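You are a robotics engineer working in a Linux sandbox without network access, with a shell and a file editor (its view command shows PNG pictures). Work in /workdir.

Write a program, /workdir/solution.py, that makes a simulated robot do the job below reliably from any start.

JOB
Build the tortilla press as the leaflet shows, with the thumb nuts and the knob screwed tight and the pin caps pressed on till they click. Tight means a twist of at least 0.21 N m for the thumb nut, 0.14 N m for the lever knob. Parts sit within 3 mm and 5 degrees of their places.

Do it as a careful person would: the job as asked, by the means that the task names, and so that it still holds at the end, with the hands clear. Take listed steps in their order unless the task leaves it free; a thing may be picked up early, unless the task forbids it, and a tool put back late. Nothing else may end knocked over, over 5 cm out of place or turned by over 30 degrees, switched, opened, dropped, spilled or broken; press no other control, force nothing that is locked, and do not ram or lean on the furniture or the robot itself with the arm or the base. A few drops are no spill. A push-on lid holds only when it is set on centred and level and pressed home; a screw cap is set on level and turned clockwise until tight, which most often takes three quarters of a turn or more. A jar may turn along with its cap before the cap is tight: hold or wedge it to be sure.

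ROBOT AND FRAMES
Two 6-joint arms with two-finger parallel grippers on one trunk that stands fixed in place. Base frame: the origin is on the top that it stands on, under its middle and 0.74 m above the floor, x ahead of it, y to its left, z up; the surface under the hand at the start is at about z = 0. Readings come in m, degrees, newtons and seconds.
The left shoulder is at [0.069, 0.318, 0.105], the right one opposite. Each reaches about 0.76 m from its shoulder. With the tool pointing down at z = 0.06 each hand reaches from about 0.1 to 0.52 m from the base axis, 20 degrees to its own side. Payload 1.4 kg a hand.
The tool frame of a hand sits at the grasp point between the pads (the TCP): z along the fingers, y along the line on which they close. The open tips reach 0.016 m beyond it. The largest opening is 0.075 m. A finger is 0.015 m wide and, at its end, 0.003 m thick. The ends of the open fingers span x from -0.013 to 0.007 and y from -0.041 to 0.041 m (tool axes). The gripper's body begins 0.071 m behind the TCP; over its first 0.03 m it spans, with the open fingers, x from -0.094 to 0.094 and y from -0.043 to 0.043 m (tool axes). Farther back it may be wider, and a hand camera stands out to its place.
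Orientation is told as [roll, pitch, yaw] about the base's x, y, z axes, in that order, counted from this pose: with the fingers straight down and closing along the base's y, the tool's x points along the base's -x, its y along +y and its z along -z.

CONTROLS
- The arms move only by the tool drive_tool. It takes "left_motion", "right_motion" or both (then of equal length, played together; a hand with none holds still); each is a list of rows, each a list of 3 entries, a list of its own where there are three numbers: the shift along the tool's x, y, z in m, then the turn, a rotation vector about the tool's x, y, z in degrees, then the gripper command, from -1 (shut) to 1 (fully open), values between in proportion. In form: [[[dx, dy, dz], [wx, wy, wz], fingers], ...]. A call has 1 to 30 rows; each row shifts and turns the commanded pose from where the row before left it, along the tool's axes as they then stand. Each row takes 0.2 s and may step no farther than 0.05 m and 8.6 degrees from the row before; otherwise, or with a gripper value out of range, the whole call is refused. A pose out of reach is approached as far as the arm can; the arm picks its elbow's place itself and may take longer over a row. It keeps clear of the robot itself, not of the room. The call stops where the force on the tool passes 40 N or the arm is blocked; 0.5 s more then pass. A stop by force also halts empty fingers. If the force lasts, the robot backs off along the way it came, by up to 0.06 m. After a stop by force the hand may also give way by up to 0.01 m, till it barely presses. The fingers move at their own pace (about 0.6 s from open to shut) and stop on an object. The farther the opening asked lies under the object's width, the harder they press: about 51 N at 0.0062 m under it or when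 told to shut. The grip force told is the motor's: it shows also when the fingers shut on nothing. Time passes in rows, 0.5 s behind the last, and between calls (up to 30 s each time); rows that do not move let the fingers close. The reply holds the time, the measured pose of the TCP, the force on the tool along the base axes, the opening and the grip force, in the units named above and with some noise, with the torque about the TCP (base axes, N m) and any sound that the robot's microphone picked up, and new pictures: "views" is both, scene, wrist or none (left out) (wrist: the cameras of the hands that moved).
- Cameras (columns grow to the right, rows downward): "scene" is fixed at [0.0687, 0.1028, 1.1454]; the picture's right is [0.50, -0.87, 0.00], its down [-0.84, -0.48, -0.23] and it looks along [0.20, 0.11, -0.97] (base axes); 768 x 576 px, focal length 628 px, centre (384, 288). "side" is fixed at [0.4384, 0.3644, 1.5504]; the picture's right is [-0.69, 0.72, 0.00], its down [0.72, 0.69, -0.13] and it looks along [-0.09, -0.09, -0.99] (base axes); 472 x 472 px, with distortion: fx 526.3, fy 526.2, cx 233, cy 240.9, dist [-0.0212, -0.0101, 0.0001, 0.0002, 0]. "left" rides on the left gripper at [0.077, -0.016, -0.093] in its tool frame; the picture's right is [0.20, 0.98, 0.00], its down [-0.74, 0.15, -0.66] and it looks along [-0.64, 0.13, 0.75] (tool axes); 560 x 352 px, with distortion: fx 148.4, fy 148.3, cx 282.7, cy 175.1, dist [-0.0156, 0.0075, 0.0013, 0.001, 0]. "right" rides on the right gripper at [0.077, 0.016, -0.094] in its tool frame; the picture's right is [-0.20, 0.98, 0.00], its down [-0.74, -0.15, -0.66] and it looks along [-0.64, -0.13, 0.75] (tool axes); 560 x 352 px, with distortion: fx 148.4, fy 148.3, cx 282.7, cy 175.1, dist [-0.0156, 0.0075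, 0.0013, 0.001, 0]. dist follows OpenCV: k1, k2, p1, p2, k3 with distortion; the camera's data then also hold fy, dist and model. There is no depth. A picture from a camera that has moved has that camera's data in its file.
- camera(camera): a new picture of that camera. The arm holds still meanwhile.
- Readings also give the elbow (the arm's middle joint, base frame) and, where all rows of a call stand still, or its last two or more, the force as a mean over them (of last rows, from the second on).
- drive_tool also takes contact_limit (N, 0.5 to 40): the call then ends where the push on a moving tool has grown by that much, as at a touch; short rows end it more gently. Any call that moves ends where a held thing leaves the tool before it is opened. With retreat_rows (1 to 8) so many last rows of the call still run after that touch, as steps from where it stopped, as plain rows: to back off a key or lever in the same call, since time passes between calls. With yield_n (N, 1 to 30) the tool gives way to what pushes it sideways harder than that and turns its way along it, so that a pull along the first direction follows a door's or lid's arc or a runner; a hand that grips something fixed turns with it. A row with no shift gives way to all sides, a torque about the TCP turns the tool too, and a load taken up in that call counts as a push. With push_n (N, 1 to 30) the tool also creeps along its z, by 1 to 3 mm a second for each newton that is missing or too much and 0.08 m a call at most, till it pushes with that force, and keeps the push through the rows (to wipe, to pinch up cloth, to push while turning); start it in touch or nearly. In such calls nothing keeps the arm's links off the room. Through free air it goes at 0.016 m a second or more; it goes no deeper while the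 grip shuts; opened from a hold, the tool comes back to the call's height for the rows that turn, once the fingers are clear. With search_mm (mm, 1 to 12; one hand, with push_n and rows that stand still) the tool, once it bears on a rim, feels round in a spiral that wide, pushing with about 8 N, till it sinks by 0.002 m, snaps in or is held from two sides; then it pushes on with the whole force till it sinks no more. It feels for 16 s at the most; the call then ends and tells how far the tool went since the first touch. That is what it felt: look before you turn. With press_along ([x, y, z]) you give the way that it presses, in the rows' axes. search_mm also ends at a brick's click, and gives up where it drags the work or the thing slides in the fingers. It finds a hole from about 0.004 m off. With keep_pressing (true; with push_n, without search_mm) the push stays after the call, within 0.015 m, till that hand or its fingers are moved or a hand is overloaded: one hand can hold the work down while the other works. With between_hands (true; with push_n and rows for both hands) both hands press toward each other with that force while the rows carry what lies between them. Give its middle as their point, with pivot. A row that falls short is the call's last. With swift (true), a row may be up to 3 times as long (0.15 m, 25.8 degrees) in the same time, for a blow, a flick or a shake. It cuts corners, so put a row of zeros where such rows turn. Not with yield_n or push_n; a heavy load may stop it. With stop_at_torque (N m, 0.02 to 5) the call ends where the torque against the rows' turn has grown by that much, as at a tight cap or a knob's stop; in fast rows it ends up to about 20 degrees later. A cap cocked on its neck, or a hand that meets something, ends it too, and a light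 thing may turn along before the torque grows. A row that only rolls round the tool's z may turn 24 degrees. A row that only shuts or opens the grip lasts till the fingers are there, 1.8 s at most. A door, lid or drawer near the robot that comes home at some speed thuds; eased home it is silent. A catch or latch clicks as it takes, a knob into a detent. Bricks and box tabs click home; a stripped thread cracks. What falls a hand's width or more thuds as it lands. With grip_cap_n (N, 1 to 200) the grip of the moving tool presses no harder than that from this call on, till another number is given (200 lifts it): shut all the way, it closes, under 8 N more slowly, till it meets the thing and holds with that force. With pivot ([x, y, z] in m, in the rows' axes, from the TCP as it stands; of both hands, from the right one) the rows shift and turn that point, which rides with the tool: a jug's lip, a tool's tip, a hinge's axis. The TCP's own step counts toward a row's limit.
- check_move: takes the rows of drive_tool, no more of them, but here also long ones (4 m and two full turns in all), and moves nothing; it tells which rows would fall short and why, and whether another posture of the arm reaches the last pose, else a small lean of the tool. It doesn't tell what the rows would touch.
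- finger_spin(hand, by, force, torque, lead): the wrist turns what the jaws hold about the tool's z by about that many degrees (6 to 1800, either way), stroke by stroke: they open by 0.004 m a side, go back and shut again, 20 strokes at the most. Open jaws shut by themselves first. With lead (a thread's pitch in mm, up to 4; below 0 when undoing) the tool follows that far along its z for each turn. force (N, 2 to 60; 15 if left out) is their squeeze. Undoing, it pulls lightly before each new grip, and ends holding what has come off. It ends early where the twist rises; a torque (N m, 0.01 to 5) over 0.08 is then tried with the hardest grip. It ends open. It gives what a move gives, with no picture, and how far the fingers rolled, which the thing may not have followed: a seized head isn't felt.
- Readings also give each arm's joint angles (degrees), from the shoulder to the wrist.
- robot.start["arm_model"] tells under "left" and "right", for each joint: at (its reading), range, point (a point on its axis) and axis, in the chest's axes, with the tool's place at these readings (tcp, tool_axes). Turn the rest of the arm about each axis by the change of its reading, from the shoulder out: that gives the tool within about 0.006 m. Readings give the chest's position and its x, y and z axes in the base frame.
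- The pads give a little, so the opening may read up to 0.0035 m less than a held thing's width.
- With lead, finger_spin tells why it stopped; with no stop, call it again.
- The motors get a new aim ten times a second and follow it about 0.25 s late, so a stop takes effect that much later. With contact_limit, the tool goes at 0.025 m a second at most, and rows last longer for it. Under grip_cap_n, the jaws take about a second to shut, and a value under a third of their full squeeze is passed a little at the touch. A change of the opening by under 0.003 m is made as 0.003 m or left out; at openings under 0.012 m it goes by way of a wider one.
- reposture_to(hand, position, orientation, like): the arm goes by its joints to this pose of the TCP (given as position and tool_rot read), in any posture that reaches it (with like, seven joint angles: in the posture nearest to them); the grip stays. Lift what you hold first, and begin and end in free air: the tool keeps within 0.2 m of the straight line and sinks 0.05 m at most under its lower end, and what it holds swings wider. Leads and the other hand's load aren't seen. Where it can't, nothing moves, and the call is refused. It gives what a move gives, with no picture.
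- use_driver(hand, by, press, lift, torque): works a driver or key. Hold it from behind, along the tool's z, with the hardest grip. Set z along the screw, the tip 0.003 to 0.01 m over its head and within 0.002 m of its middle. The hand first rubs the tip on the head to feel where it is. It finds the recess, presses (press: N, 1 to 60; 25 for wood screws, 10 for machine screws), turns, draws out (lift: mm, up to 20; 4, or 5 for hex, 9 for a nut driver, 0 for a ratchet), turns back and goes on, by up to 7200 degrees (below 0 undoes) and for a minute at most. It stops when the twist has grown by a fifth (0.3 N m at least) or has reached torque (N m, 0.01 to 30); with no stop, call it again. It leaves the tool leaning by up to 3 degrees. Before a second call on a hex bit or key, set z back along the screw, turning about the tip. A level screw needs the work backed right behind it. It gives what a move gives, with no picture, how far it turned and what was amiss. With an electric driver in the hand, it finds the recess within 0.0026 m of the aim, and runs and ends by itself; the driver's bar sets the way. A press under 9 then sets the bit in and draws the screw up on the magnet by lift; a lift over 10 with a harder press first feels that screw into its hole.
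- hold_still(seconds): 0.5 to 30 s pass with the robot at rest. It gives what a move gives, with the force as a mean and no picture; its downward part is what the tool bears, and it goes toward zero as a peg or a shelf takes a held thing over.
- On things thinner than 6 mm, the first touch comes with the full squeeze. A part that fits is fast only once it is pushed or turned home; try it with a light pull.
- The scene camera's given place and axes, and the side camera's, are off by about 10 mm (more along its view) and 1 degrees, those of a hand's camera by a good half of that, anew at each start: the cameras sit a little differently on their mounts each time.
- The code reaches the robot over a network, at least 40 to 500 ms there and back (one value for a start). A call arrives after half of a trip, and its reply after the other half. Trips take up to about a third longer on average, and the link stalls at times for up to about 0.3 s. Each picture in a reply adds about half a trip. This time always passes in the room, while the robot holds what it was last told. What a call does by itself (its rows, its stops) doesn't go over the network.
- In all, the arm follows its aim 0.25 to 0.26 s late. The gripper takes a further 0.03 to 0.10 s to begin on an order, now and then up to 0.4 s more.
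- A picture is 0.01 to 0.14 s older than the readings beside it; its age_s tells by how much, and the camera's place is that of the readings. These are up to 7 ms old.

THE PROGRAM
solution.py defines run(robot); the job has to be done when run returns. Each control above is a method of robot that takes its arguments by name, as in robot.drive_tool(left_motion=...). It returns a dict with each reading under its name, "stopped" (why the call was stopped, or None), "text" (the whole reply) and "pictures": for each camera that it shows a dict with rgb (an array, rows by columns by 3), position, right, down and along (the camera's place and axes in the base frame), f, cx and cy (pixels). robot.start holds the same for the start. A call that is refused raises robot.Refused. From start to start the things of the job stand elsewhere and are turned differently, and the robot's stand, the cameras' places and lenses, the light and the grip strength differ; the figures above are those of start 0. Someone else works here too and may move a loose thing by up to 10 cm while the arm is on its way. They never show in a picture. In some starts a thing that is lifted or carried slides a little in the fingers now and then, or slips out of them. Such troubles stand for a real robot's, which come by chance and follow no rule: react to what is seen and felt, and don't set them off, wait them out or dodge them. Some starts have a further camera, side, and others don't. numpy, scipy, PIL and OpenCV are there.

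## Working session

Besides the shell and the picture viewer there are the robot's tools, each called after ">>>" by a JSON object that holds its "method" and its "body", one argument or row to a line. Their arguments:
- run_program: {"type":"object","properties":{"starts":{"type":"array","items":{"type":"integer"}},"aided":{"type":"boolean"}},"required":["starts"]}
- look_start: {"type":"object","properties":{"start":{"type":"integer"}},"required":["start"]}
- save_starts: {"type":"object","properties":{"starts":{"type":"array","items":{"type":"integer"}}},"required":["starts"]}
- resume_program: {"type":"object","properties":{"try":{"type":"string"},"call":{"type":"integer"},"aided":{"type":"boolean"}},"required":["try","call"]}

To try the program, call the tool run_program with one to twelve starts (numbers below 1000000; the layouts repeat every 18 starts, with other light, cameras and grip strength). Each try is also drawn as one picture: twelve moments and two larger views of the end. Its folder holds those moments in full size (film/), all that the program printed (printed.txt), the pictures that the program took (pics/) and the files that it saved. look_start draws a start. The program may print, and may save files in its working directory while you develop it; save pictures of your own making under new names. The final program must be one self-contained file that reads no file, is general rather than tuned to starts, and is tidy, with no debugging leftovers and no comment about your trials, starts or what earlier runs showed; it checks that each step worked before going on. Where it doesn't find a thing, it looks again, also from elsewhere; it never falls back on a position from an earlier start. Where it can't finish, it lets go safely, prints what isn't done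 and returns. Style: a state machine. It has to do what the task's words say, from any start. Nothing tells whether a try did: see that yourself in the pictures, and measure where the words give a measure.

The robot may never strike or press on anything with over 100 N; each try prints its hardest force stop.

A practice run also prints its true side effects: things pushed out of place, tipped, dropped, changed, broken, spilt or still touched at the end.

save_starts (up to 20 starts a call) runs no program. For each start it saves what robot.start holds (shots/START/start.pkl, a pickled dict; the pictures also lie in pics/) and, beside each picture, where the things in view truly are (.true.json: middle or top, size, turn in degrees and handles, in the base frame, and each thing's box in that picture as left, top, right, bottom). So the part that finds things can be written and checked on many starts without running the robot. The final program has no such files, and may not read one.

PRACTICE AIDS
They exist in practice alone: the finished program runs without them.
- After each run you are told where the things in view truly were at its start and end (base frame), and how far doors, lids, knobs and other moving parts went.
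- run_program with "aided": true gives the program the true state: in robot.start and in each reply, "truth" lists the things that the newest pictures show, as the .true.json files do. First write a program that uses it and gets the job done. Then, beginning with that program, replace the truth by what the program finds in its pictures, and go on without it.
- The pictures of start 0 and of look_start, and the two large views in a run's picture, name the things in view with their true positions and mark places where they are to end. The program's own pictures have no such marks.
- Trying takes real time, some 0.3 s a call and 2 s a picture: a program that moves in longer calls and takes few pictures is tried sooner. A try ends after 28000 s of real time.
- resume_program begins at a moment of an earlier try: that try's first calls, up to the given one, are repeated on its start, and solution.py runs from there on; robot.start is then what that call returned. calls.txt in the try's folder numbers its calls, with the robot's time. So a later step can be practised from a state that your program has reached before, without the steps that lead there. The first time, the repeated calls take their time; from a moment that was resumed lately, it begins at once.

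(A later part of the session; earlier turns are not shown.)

View /workdir/tmp/sc0.png

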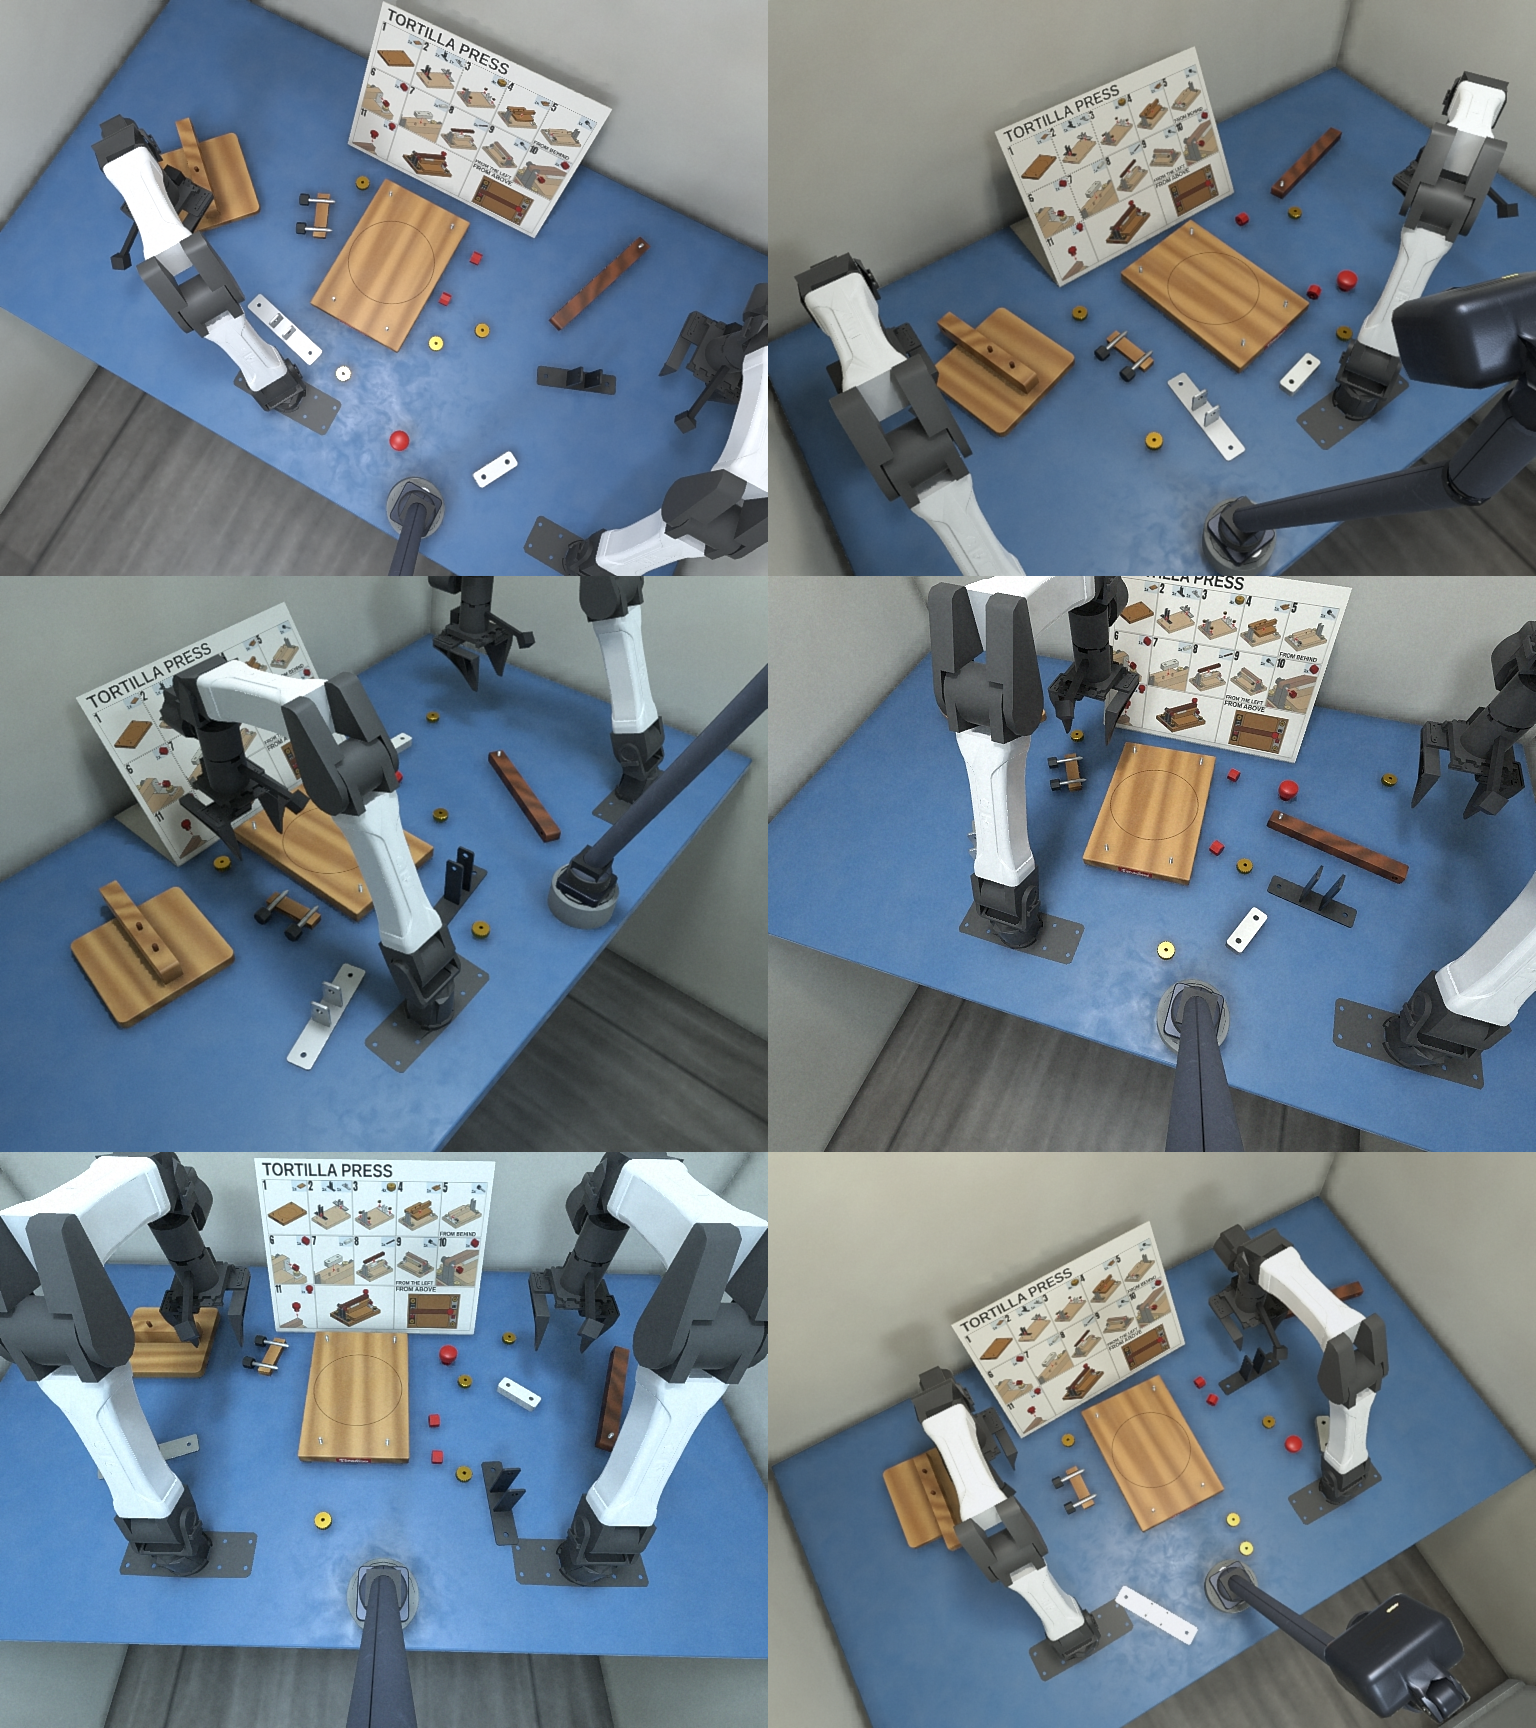

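View /workdir/tmp/leaf.png

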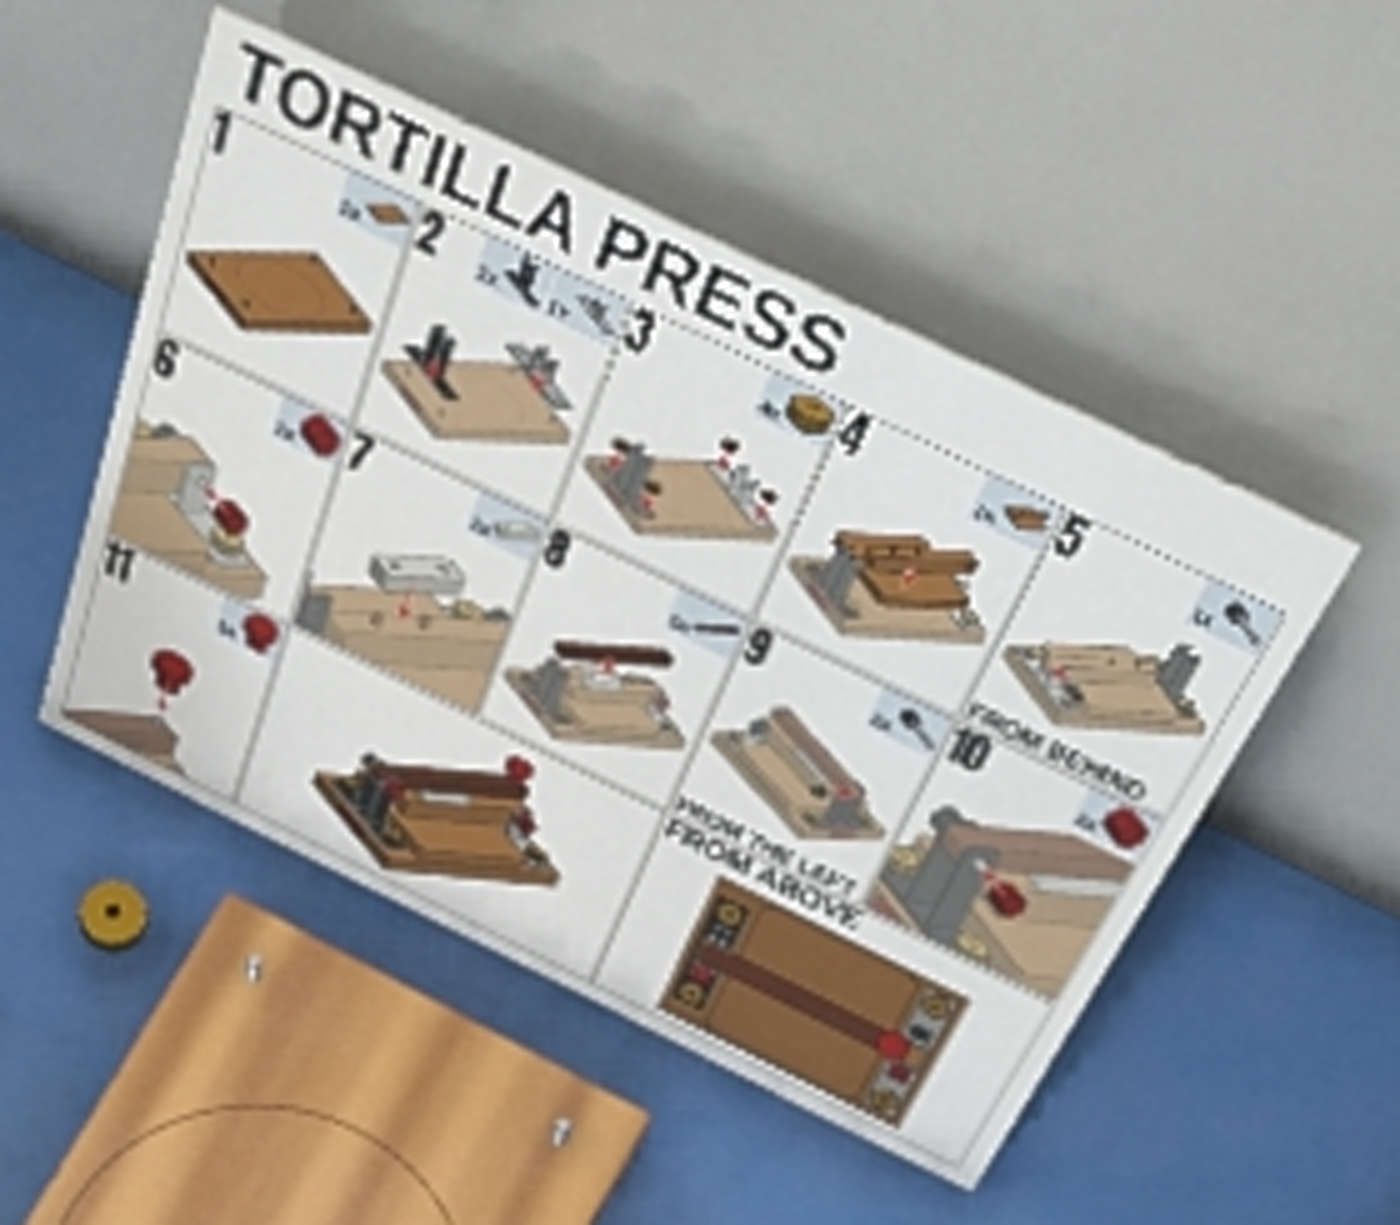

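View /workdir/tmp/sc1.png

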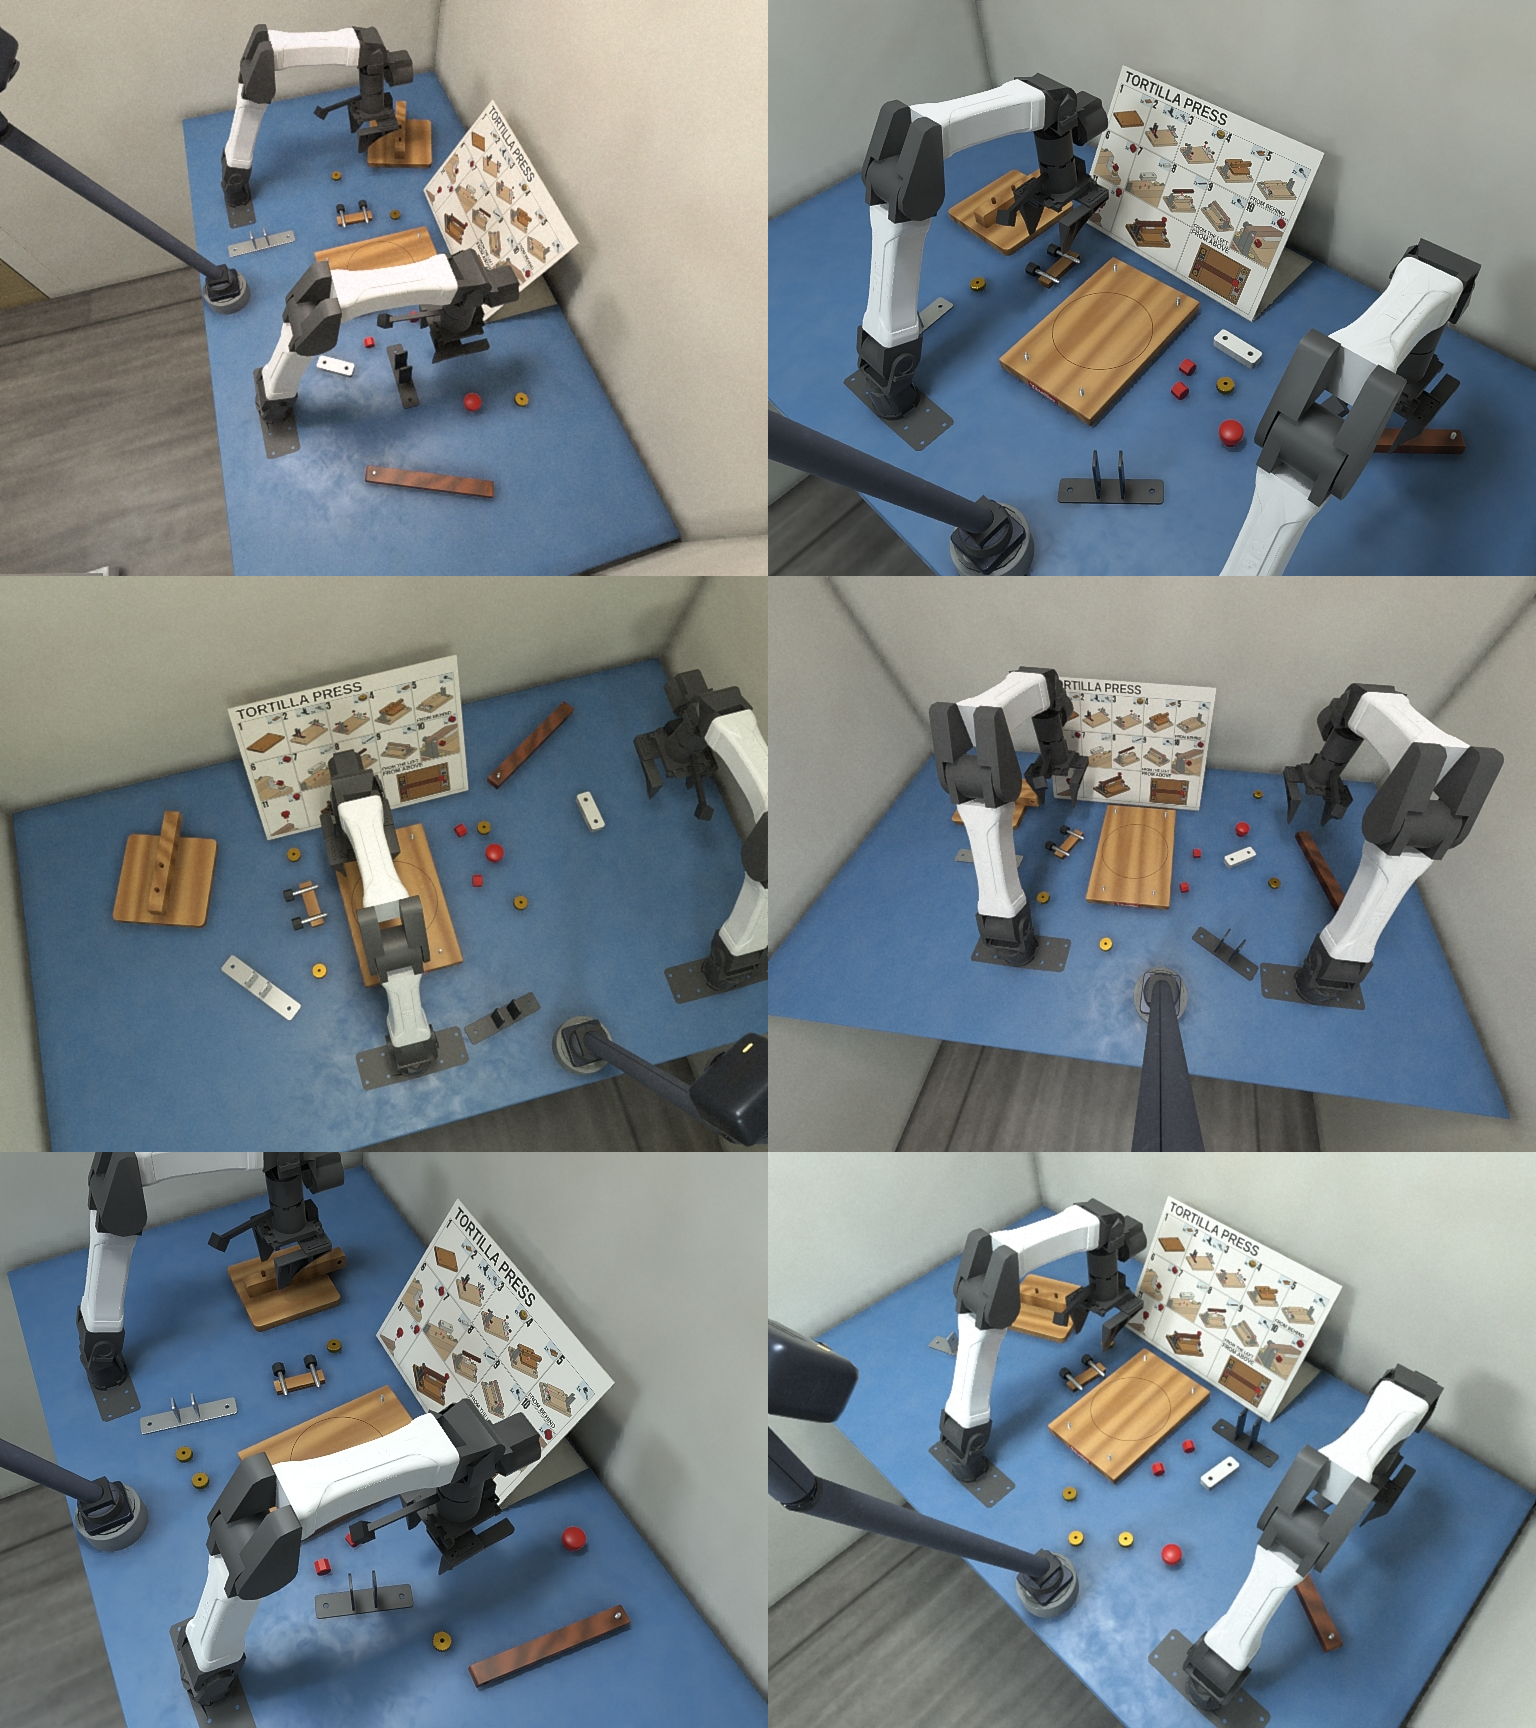

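View /workdir/tmp/sc2.png

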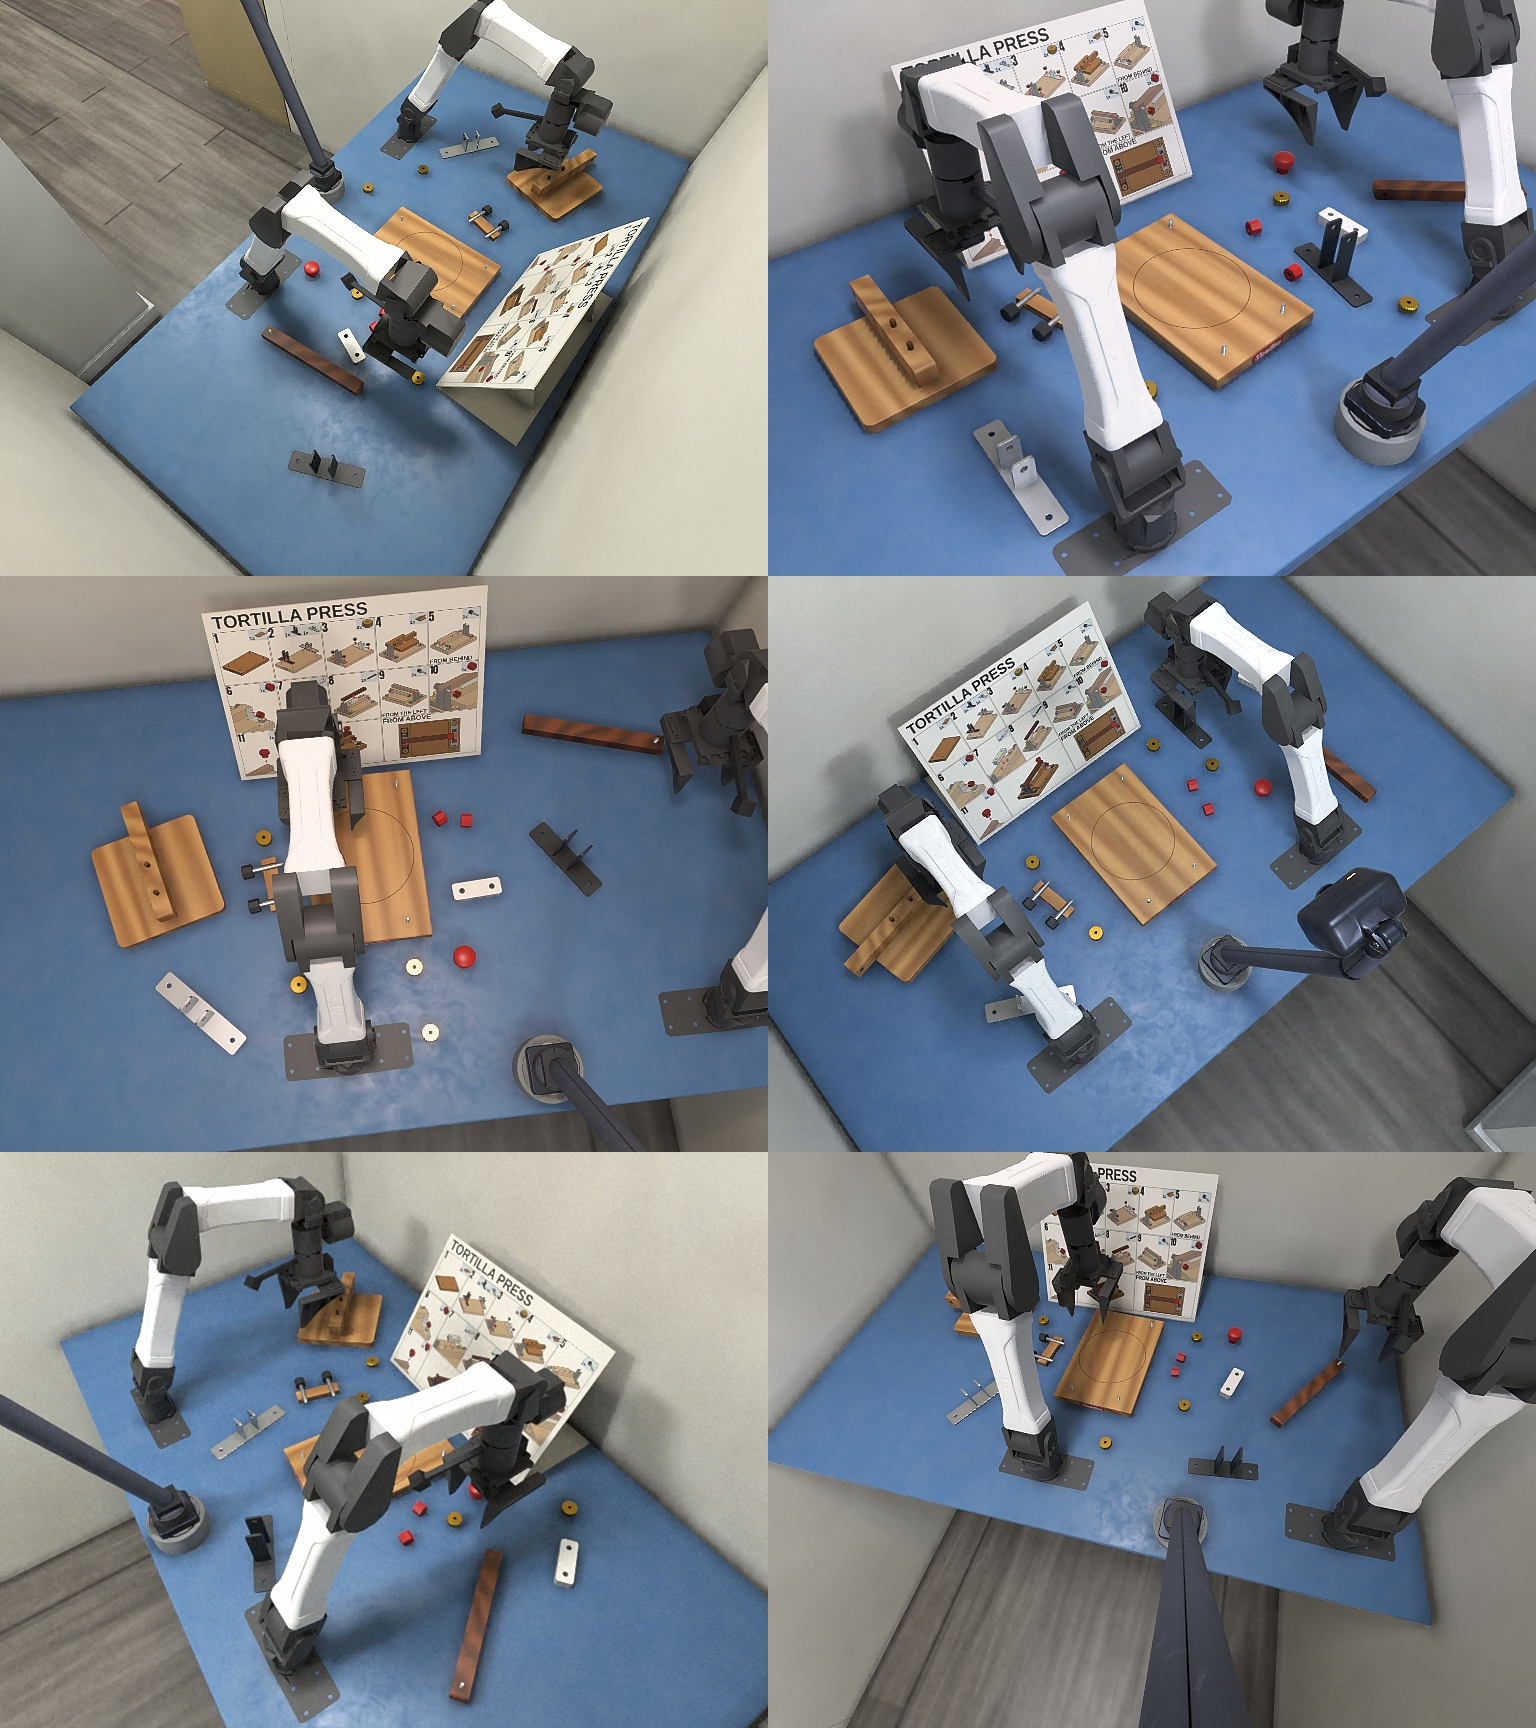

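```bash
cd /workdir; python3 -c "
import json,glob,pickle,numpy as np
from collections import defaultdict
D=defaultdict(list)
for i in range(18):
    T={}
    for f in glob.glob(f'shots/{i}/pics/*.true.json'):
        for t in json.load(open(f))['things']:
            T[(t['name'],tuple(t['centre']))]=t
    d=pickle.load(open(f'shots/{i}/start.pkl','rb'))
    print(i,len(T),list(d['pictures']),d['pictures']['scene']['position'],round(d['pictures']['scene']['f']),d['pictures']['left']['f'],d['pictures']['left']['rgb'].shape, d['chest position'],d['arm_model']['left']['point'][0],d['arm_model']['right']['point'][0])
    for (n,c),t in T.items(): D[n].append((i,c,t['yaw'],t['size'],t['tilt']))
for n,v in D.items():
    print(n,set(tuple(x[3]) for x in v),set(x[4] for x in v))
    print('  ',' '.join(f'{i}:({c[0]:.2f},{c[1]:.2f},{y:.0f})' for i,c,y,s,t in v))
"
```

```text
0 16 ['scene', 'right', 'left', 'side'] [0.0687 0.1028 1.1454] 628 148.4 (352, 560, 3) [0.0001, -0.0, 0.1051] [0.06, 0.3, -0.0409] [0.06, -0.3, -0.0409]
1 16 ['scene', 'right', 'left', 'side'] [-0.185   0.276   0.9946] 674 148.4 (352, 560, 3) [-0.0, 0.0001, 0.1049] [0.06, 0.3, -0.0409] [0.06, -0.3, -0.0409]
2 16 ['scene', 'right', 'left', 'side'] [-0.2202  0.6897  0.7801] 660 148.4 (352, 560, 3) [-0.0001, -0.0, 0.1052] [0.06, 0.3, -0.0409] [0.06, -0.3, -0.0409]
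3 16 ['scene', 'right', 'left', 'side'] [-0.0901  0.0208  0.6143] 399 148.4 (352, 560, 3) [-0.0001, -0.0, 0.105] [0.06, 0.3, -0.0409] [0.06, -0.3, -0.0409]
4 16 ['scene', 'right', 'left', 'side'] [-0.0855  0.0013  0.6158] 394 148.4 (352, 560, 3) [0.0, 0.0001, 0.1049] [0.06, 0.3, -0.0409] [0.06, -0.3, -0.0409]
5 16 ['scene', 'right', 'left', 'side'] [-0.0019  0.182   1.2022] 595 148.4 (352, 560, 3) [-0.0001, 0.0001, 0.105] [0.06, 0.3, -0.0409] [0.06, -0.3, -0.0409]
6 16 ['scene', 'right', 'left', 'side'] [ 0.201  -0.6247  1.008 ] 486 148.4 (352, 560, 3) [0.0, 0.0001, 0.1052] [0.06, 0.3, -0.0409] [0.06, -0.3, -0.0409]
7 16 ['scene', 'right', 'left', 'side'] [-0.1559 -0.4153  0.8881] 693 148.4 (352, 560, 3) [0.0001, -0.0001, 0.105] [0.06, 0.3, -0.0409] [0.06, -0.3, -0.0409]
8 16 ['scene', 'right', 'left', 'side'] [-0.0856  0.385   1.475 ] 791 148.4 (352, 560, 3) [0.0, -0.0002, 0.1049] [0.06, 0.3, -0.0409] [0.06, -0.3, -0.0409]
9 16 ['scene', 'right', 'left', 'side'] [-0.0832  0.0097  0.6186] 298 148.4 (352, 560, 3) [-0.0001, 0.0001, 0.105] [0.06, 0.3, -0.0409] [0.06, -0.3, -0.0409]
10 16 ['scene', 'right', 'left', 'side'] [ 0.1808 -0.6026  0.9836] 664 148.4 (352, 560, 3) [0.0002, 0.0002, 0.105] [0.06, 0.3, -0.0409] [0.06, -0.3, -0.0409]
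11 16 ['scene', 'right', 'left', 'side'] [-0.1241 -0.3614  0.955 ] 570 148.4 (352, 560, 3) [0.0001, -0.0001, 0.1049] [0.06, 0.3, -0.0409] [0.06, -0.3, -0.0409]
12 16 ['scene', 'right', 'left', 'side'] [ 0.6231 -0.6165  0.9751] 488 148.4 (352, 560, 3) [-0.0, 0.0002, 0.1051] [0.06, 0.3, -0.0409] [0.06, -0.3, -0.0409]
13 16 ['scene', 'right', 'left', 'side'] [-0.2965  0.5444  0.7574] 766 148.4 (352, 560, 3) [-0.0001, -0.0002, 0.105] [0.06, 0.3, -0.0409] [0.06, -0.3, -0.0409]
14 16 ['scene', 'right', 'left', 'side'] [0.0168 0.2505 1.1687] 714 148.4 (352, 560, 3) [0.0001, -0.0, 0.105] [0.06, 0.3, -0.0409] [0.06, -0.3, -0.0409]
15 16 ['scene', 'right', 'left', 'side'] [-0.1655  0.3148  1.4666] 791 148.4 (352, 560, 3) [0.0, 0.0001, 0.105] [0.06, 0.3, -0.0409] [0.06, -0.3, -0.0409]
16 16 ['scene', 'right', 'left', 'side'] [ 0.0422 -0.618   0.8591] 554 148.4 (352, 560, 3) [0.0001, -0.0, 0.1051] [0.06, 0.3, -0.0409] [0.06, -0.3, -0.0409]
17 16 ['scene', 'right', 'left', 'side'] [-0.095   0.0149  0.609 ] 298 148.4 (352, 560, 3) [0.0003, -0.0, 0.1051] [0.06, 0.3, -0.0409] [0.06, -0.3, -0.0409]
press base {(0.19, 0.29, 0.041)} {0}
   0:(0.37,0.25,-91) 1:(0.37,-0.25,-81) 2:(0.38,0.16,-89) 3:(0.35,0.16,-87) 4:(0.36,0.06,-90) 5:(0.32,-0.00,-92) 6:(0.36,-0.04,-90) 7:(0.35,0.14,-87) 8:(0.35,0.26,-90) 9:(0.33,0.10,-89) 10:(0.37,-0.06,-87) 11:(0.36,0.15,-90) 12:(0.34,-0.04,-93) 13:(0.31,0.04,-84) 14:(0.37,0.24,-90) 15:(0.30,-0.02,-90) 16:(0.36,-0.07,-95) 17:(0.36,0.24,-93)
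hinge bracket {(0.168, 0.036, 0.049)} {0}
   0:(0.16,0.37,-104) 1:(0.18,-0.09,177) 2:(0.16,0.40,-73) 3:(0.17,0.42,33) 4:(0.23,0.41,111) 5:(0.03,0.15,31) 6:(0.10,0.13,-179) 7:(0.16,0.40,-175) 8:(0.26,0.54,-141) 9:(0.27,0.46,90) 10:(0.17,0.15,-10) 11:(0.24,0.56,-71) 12:(0.23,0.35,53) 13:(0.19,0.38,-180) 14:(0.14,0.53,-135) 15:(0.18,0.33,-117) 16:(0.19,0.14,-168) 17:(0.19,0.52,-30)
lever bracket {(0.146, 0.036, 0.091)} {0}
   0:(0.34,-0.16,-69) 1:(0.13,-0.48,133) 2:(0.16,0.11,-82) 3:(0.24,-0.15,-101) 4:(0.16,-0.19,-176) 5:(0.37,-0.29,-88) 6:(0.34,-0.31,89) 7:(0.16,-0.06,-51) 8:(0.09,0.12,-77) 9:(0.11,-0.13,-121) 10:(0.30,-0.29,161) 11:(0.47,-0.06,-89) 12:(0.44,-0.54,-158) 13:(0.23,-0.16,-6) 14:(0.33,-0.10,-147) 15:(0.45,-0.28,3) 16:(0.10,-0.12,66) 17:(0.14,-0.07,97)
pressing plate {(0.18, 0.222, 0.062)} {0}
   0:(0.35,0.67,-42) 1:(0.47,0.14,-73) 2:(0.45,0.49,-98) 3:(0.52,0.60,-35) 4:(0.49,0.48,1) 5:(0.44,0.42,87) 6:(0.55,0.39,-18) 7:(0.50,0.50,-90) 8:(0.53,0.67,-109) 9:(0.46,0.49,-180) 10:(0.45,0.36,-91) 11:(0.45,0.55,23) 12:(0.48,0.38,-18) 13:(0.46,0.42,-88) 14:(0.39,0.59,-74) 15:(0.45,0.43,13) 16:(0.54,0.35,-41) 17:(0.45,0.62,2)
pivot pin {(0.022, 0.022, 0.07)} {90}
   0:(0.36,0.41,58) 0:(0.41,0.44,58) 1:(0.32,-0.05,45) 1:(0.38,-0.04,45) 2:(0.30,0.31,42) 2:(0.36,0.32,42) 3:(0.36,0.34,62) 3:(0.42,0.37,62) 4:(0.43,0.25,21) 4:(0.49,0.24,21) 5:(0.30,0.17,31) 5:(0.36,0.17,31) 6:(0.32,0.15,30) 6:(0.38,0.15,30) 7:(0.39,0.32,40) 7:(0.45,0.32,40) 8:(0.36,0.42,37) 8:(0.42,0.42,37) 9:(0.32,0.29,11) 9:(0.37,0.27,11) 10:(0.34,0.14,25) 10:(0.40,0.13,25) 11:(0.34,0.31,26) 11:(0.40,0.30,26) 12:(0.37,0.15,16) 12:(0.43,0.14,16) 13:(0.38,0.23,50) 13:(0.43,0.24,50) 14:(0.31,0.40,41) 14:(0.37,0.41,41) 15:(0.28,0.17,44) 15:(0.34,0.18,44) 16:(0.34,0.17,18) 16:(0.39,0.15,18) 17:(0.33,0.42,25) 17:(0.39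,0.41,25)
wear pad {(0.08, 0.028, 0.017)} {0}
   0:(0.12,-0.10,-30) 1:(0.15,-0.26,-79) 2:(0.49,-0.12,86) 3:(0.16,-0.05,156) 4:(0.37,-0.25,-128) 5:(0.17,-0.34,-27) 6:(0.20,-0.25,-31) 7:(0.47,-0.05,-91) 8:(0.43,-0.18,-176) 9:(0.35,-0.17,-59) 10:(0.48,-0.22,44) 11:(0.37,-0.07,171) 12:(0.33,-0.31,-24) 13:(0.30,-0.25,5) 14:(0.29,0.06,93) 15:(0.42,-0.46,-161) 16:(0.51,-0.43,38) 17:(0.35,-0.06,-18)
press lever {(0.028, 0.247, 0.033)} {0}
   0:(0.53,-0.12,-110) 1:(0.52,-0.64,15) 2:(0.21,-0.16,-122) 3:(0.36,-0.18,-13) 4:(0.37,-0.43,69) 5:(0.45,-0.50,-11) 6:(0.32,-0.53,67) 7:(0.46,-0.30,-142) 8:(0.61,-0.11,32) 9:(0.33,-0.37,106) 10:(0.51,-0.47,-95) 11:(0.30,-0.31,150) 12:(0.28,-0.39,94) 13:(0.26,-0.46,143) 14:(0.55,-0.18,163) 15:(0.19,-0.45,-85) 16:(0.33,-0.42,128) 17:(0.37,-0.24,-126)
thumb nut {(0.028, 0.028, 0.015)} {0}
   0:(0.14,0.23,-70) 0:(0.49,0.38,-109) 0:(0.27,0.10,-142) 0:(0.34,0.04,151) 1:(0.47,-0.03,79) 1:(0.19,0.01,-84) 1:(0.42,-0.51,156) 1:(0.16,-0.38,-85) 2:(0.29,-0.01,81) 2:(0.49,0.32,30) 2:(0.08,0.15,67) 2:(0.49,-0.25,59) 3:(0.27,-0.03,98) 3:(0.49,0.37,116) 3:(0.09,0.06,104) 3:(0.55,-0.27,74) 4:(0.11,0.10,131) 4:(0.40,-0.15,-117) 4:(0.20,-0.13,-106) 4:(0.52,-0.25,173) 5:(0.05,-0.07,111) 5:(0.43,0.14,-179) 5:(0.11,-0.08,-8) 5:(0.25,-0.26,158) 6:(0.33,0.29,-10) 6:(0.45,0.12,-14) 6:(0.45,-0.25,88) 6:(0.56,-0.43,-166) 7:(0.24,0.54,117) 7:(0.50,0.36,94) 7:(0.30,0.39,106) 7:(0.40,-0.08,-11) 8:(0.26,0.43,-168) 8:(0.50,0.42,150) 8:(0.46,0.04,-146) 8:(0.29,0.02,-173) 9:(0.18,0.29,121) 9:(0.09,0.12,180) 9:(0.29,-0.25,59) 9:(0.58,-0.23,26) 10:(0.14,0.07,135) 10:(0.46,0.18,128) 10:(0.14,0.01,-35) 10:(0.38,-0.40,-141) 11:(0.15,-0.04,76) 11:(0.47,0.33,18) 11:(0.15,0.11,-30) 11:(0.09,0.03,145) 12:(0.09,0.07,-152) 12:(0.17,0.20,25) 12:(0.26,-0.20,146) 12:(0.48,-0.29,-74) 13:(0.20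,0.20,153) 13:(0.51,0.15,55) 13:(0.12,-0.20,-166) 13:(0.41,-0.22,-107) 14:(0.07,0.17,-68) 14:(0.42,0.41,44) 14:(0.17,0.37,93) 14:(0.18,0.18,18) 15:(0.20,0.15,163) 15:(0.40,0.15,-46) 15:(0.33,-0.26,-22) 15:(0.44,-0.20,-123) 16:(0.51,0.16,-61) 16:(0.43,0.08,-48) 16:(0.41,-0.26,61) 16:(0.59,-0.36,-136) 17:(0.14,0.19,-96) 17:(0.45,0.46,-73) 17:(0.48,0.04,-172) 17:(0.27,0.04,-105)
pin cap {(0.022, 0.022, 0.018)} {90}
   0:(0.46,0.11,-25) 0:(0.36,0.13,-25) 1:(0.26,-0.40,-3) 1:(0.47,-0.41,-25) 2:(0.45,0.03,-3) 2:(0.42,-0.04,-16) 3:(0.29,0.03,-55) 3:(0.47,0.03,-48) 4:(0.23,-0.09,-30) 4:(0.31,-0.09,-23) 5:(0.40,-0.18,-21) 5:(0.35,-0.18,4) 6:(0.29,-0.21,-31) 6:(0.40,-0.18,-35) 7:(0.35,-0.03,-38) 7:(0.39,-0.01,-31) 8:(0.35,0.09,-43) 8:(0.46,0.09,-10) 9:(0.25,-0.03,-11) 9:(0.35,-0.06,-18) 10:(0.27,-0.22,-37) 10:(0.33,-0.20,-14) 11:(0.30,0.02,-62) 11:(0.38,0.01,-62) 12:(0.34,-0.25,-43) 12:(0.34,-0.21,-15) 13:(0.26,-0.11,-24) 13:(0.37,-0.13,-42) 14:(0.41,0.06,-36) 14:(0.42,0.11,2) 15:(0.26,-0.19,-49) 15:(0.32,-0.20,-53) 16:(0.32,-0.24,-36) 16:(0.37,-0.21,-14) 17:(0.36,0.08,-20) 17:(0.40,0.07,-40)
lever knob {(0.036, 0.036, 0.034)} {0}
   0:(0.09,0.08,-128) 1:(0.24,-0.46,1) 2:(0.57,-0.14,-39) 3:(0.46,-0.08,68) 4:(0.46,-0.12,1) 5:(0.18,-0.27,166) 6:(0.46,-0.41,-22) 7:(0.33,-0.14,-63) 8:(0.40,0.04,-85) 9:(0.43,-0.17,16) 10:(0.63,-0.35,-97) 11:(0.18,-0.12,178) 12:(0.14,-0.22,-91) 13:(0.47,-0.29,180) 14:(0.18,0.10,-73) 15:(0.22,-0.30,-66) 16:(0.48,-0.24,67) 17:(0.50,-0.05,-126)
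pin rest {(0.024, 0.09, 0.013)} {0}
   0:(0.39,0.42,-66) 1:(0.35,-0.06,-79) 2:(0.33,0.30,-82) 3:(0.40,0.34,-62) 4:(0.46,0.23,-103) 5:(0.33,0.16,-93) 6:(0.34,0.14,-93) 7:(0.42,0.31,-84) 8:(0.39,0.41,-87) 9:(0.34,0.27,-112) 10:(0.37,0.13,-98) 11:(0.37,0.29,-97) 12:(0.40,0.14,-108) 13:(0.41,0.23,-73) 14:(0.34,0.40,-83) 15:(0.31,0.17,-80) 16:(0.36,0.15,-105) 17:(0.36,0.41,-98)
```

>>> {"method": "look_start", "body": {
  "start": 4
}}

```text
t: 0.0
left_position: [0.3959, 0.2966, 0.1162]
left_tool_rot: [-0.3, 1.4, 0.0]
left_wrist_force: [0.9, -0.2, 0.7]
left_wrist_torque: [-0.02, 0.03, 0.01]
left_width: 0.0749
left_finger_force: 0.1
left_joint angles: [0.4, 25.6, 0.0, 75.4, 80.5, 89.7, 0.4]
left_elbow: [0.1939, 0.2991, 0.3431]
right_position: [0.3987, -0.2965, 0.1189]
right_tool_rot: [0.4, 1.8, 0.2]
right_wrist_force: [-0.4, -0.2, -0.9]
right_wrist_torque: [0.04, 0.01, -0.01]
right_width: 0.0749
right_finger_force: 0.2
right_joint angles: [0.4, 26.7, 0.0, 73.3, 81.8, 89.6, 0.1]
right_elbow: [0.198, -0.2989, 0.341]
chest position: [0.0, 0.0001, 0.1049]
chest axes: [[1.0, 0.0, 0.0], [0.0, 1.0, 0.0], [0.0, 0.0, 1.0]]
head pan, tilt: [1.0, 59.8]
pictures: runs/002_start4/pics/000_scene.png, runs/002_start4/pics/000_right.png, runs/002_start4/pics/000_left.png, runs/002_start4/pics/000_side.png
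```

View /workdir/runs/002_start4/pics/000_scene.png

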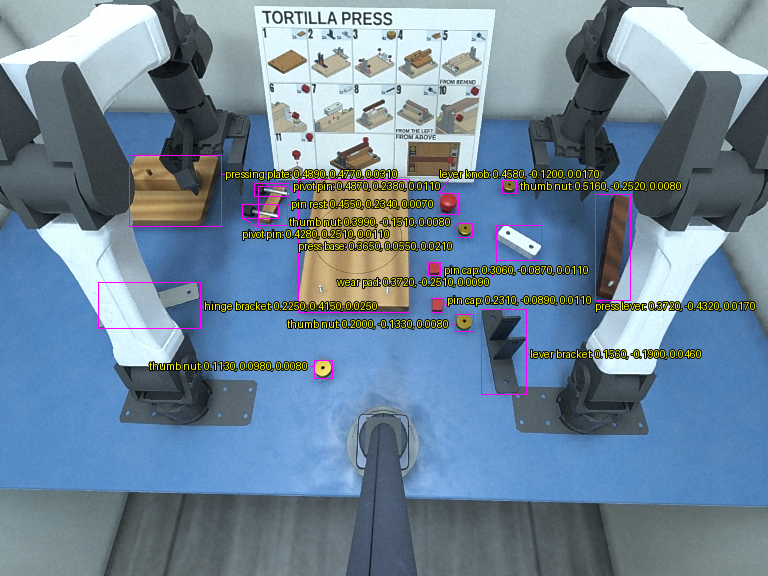

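```bash
mkdir -p /workdir/dev; cd /workdir/dev; cat > t_kin0.py <<'E'
import pickle,numpy as np
from scipy.spatial.transform import Rotation as Ro
np.set_printoptions(precision=4,suppress=True,linewidth=150)
for s in (0,1,4):
  d=pickle.load(open(f'../shots/{s}/start.pkl','rb'))
  for h in ('left','right'):
    m=d['arm_model'][h]
    P=np.array(m['point']);A=np.array(m['axis']);at=np.array(m['at']);tcp=np.array(m['tcp']);R=np.array(m['tool_axes']).T
    tgt=np.array([0,0,0,90,0,90,0.])
    for j in range(7):
        if j==2: continue
        Q=Ro.from_rotvec(A[j]/np.linalg.norm(A[j])*np.radians(tgt[j]-at[j])).as_matrix()
        o=P[j].copy()
        P[j+1:]=(P[j+1:]-o)@Q.T+o;A[j+1:]=A[j+1:]@Q.T;tcp=Q@(tcp-o)+o;R=Q@R
    if s==0: print(h);print(np.hstack([P,A]));print(R)
    print(s,h,tcp,P[3],P[4],P[5])
E
python3 t_kin0.py
```

```text
left
[[ 0.06    0.3    -0.0409  0.      0.     -1.    ]
 [ 0.08    0.3     0.      0.0001  1.      0.    ]
 [ 0.08    0.3     0.      0.      0.      0.    ]
 [ 0.08    0.3     0.264   0.0001  1.     -0.    ]
 [ 0.325   0.3     0.324   0.0001  1.     -0.    ]
 [ 0.399   0.2999  0.3635 -0.      0.      1.    ]
 [ 0.4343  0.3     0.324  -1.      0.     -0.    ]]
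[[ 0.  0.  1.]
 [-0.  1. -0.]
 [-1. -0.  0.]]
0 left [0.5652 0.2999 0.2799] [0.08  0.3   0.264] [0.325 0.3   0.324] [0.399  0.2999 0.3635]
right
[[ 0.06   -0.3    -0.0409  0.      0.      1.    ]
 [ 0.08   -0.2999  0.     -0.      1.      0.    ]
 [ 0.08   -0.2999  0.      0.      0.      0.    ]
 [ 0.08   -0.3     0.264  -0.      1.      0.    ]
 [ 0.3249 -0.3     0.324  -0.      1.      0.    ]
 [ 0.3989 -0.3     0.3636  0.0001 -0.     -1.    ]
 [ 0.4342 -0.3     0.3241  1.     -0.0001  0.    ]]
[[ 0.      0.0001  1.    ]
 [ 0.0001  1.     -0.0001]
 [-1.      0.0001  0.    ]]
0 right [ 0.5653 -0.3001  0.28  ] [ 0.08  -0.3    0.264] [ 0.3249 -0.3     0.324 ] [ 0.3989 -0.3     0.3636]
1 left [0.5652 0.3    0.2801] [0.08   0.2999 0.264 ] [0.3249 0.2999 0.324 ] [0.399  0.3    0.3636]
1 right [ 0.5652 -0.3001  0.28  ] [ 0.08   -0.2999  0.264 ] [ 0.325 -0.3    0.324] [ 0.3989 -0.3     0.3635]
4 left [0.5653 0.3    0.2799] [0.0799 0.3    0.264 ] [0.325 0.3   0.324] [0.3989 0.3    0.3635]
4 right [ 0.5653 -0.3001  0.28  ] [ 0.08  -0.3    0.264] [ 0.325  -0.3     0.3241] [ 0.399  -0.3     0.3635]
```

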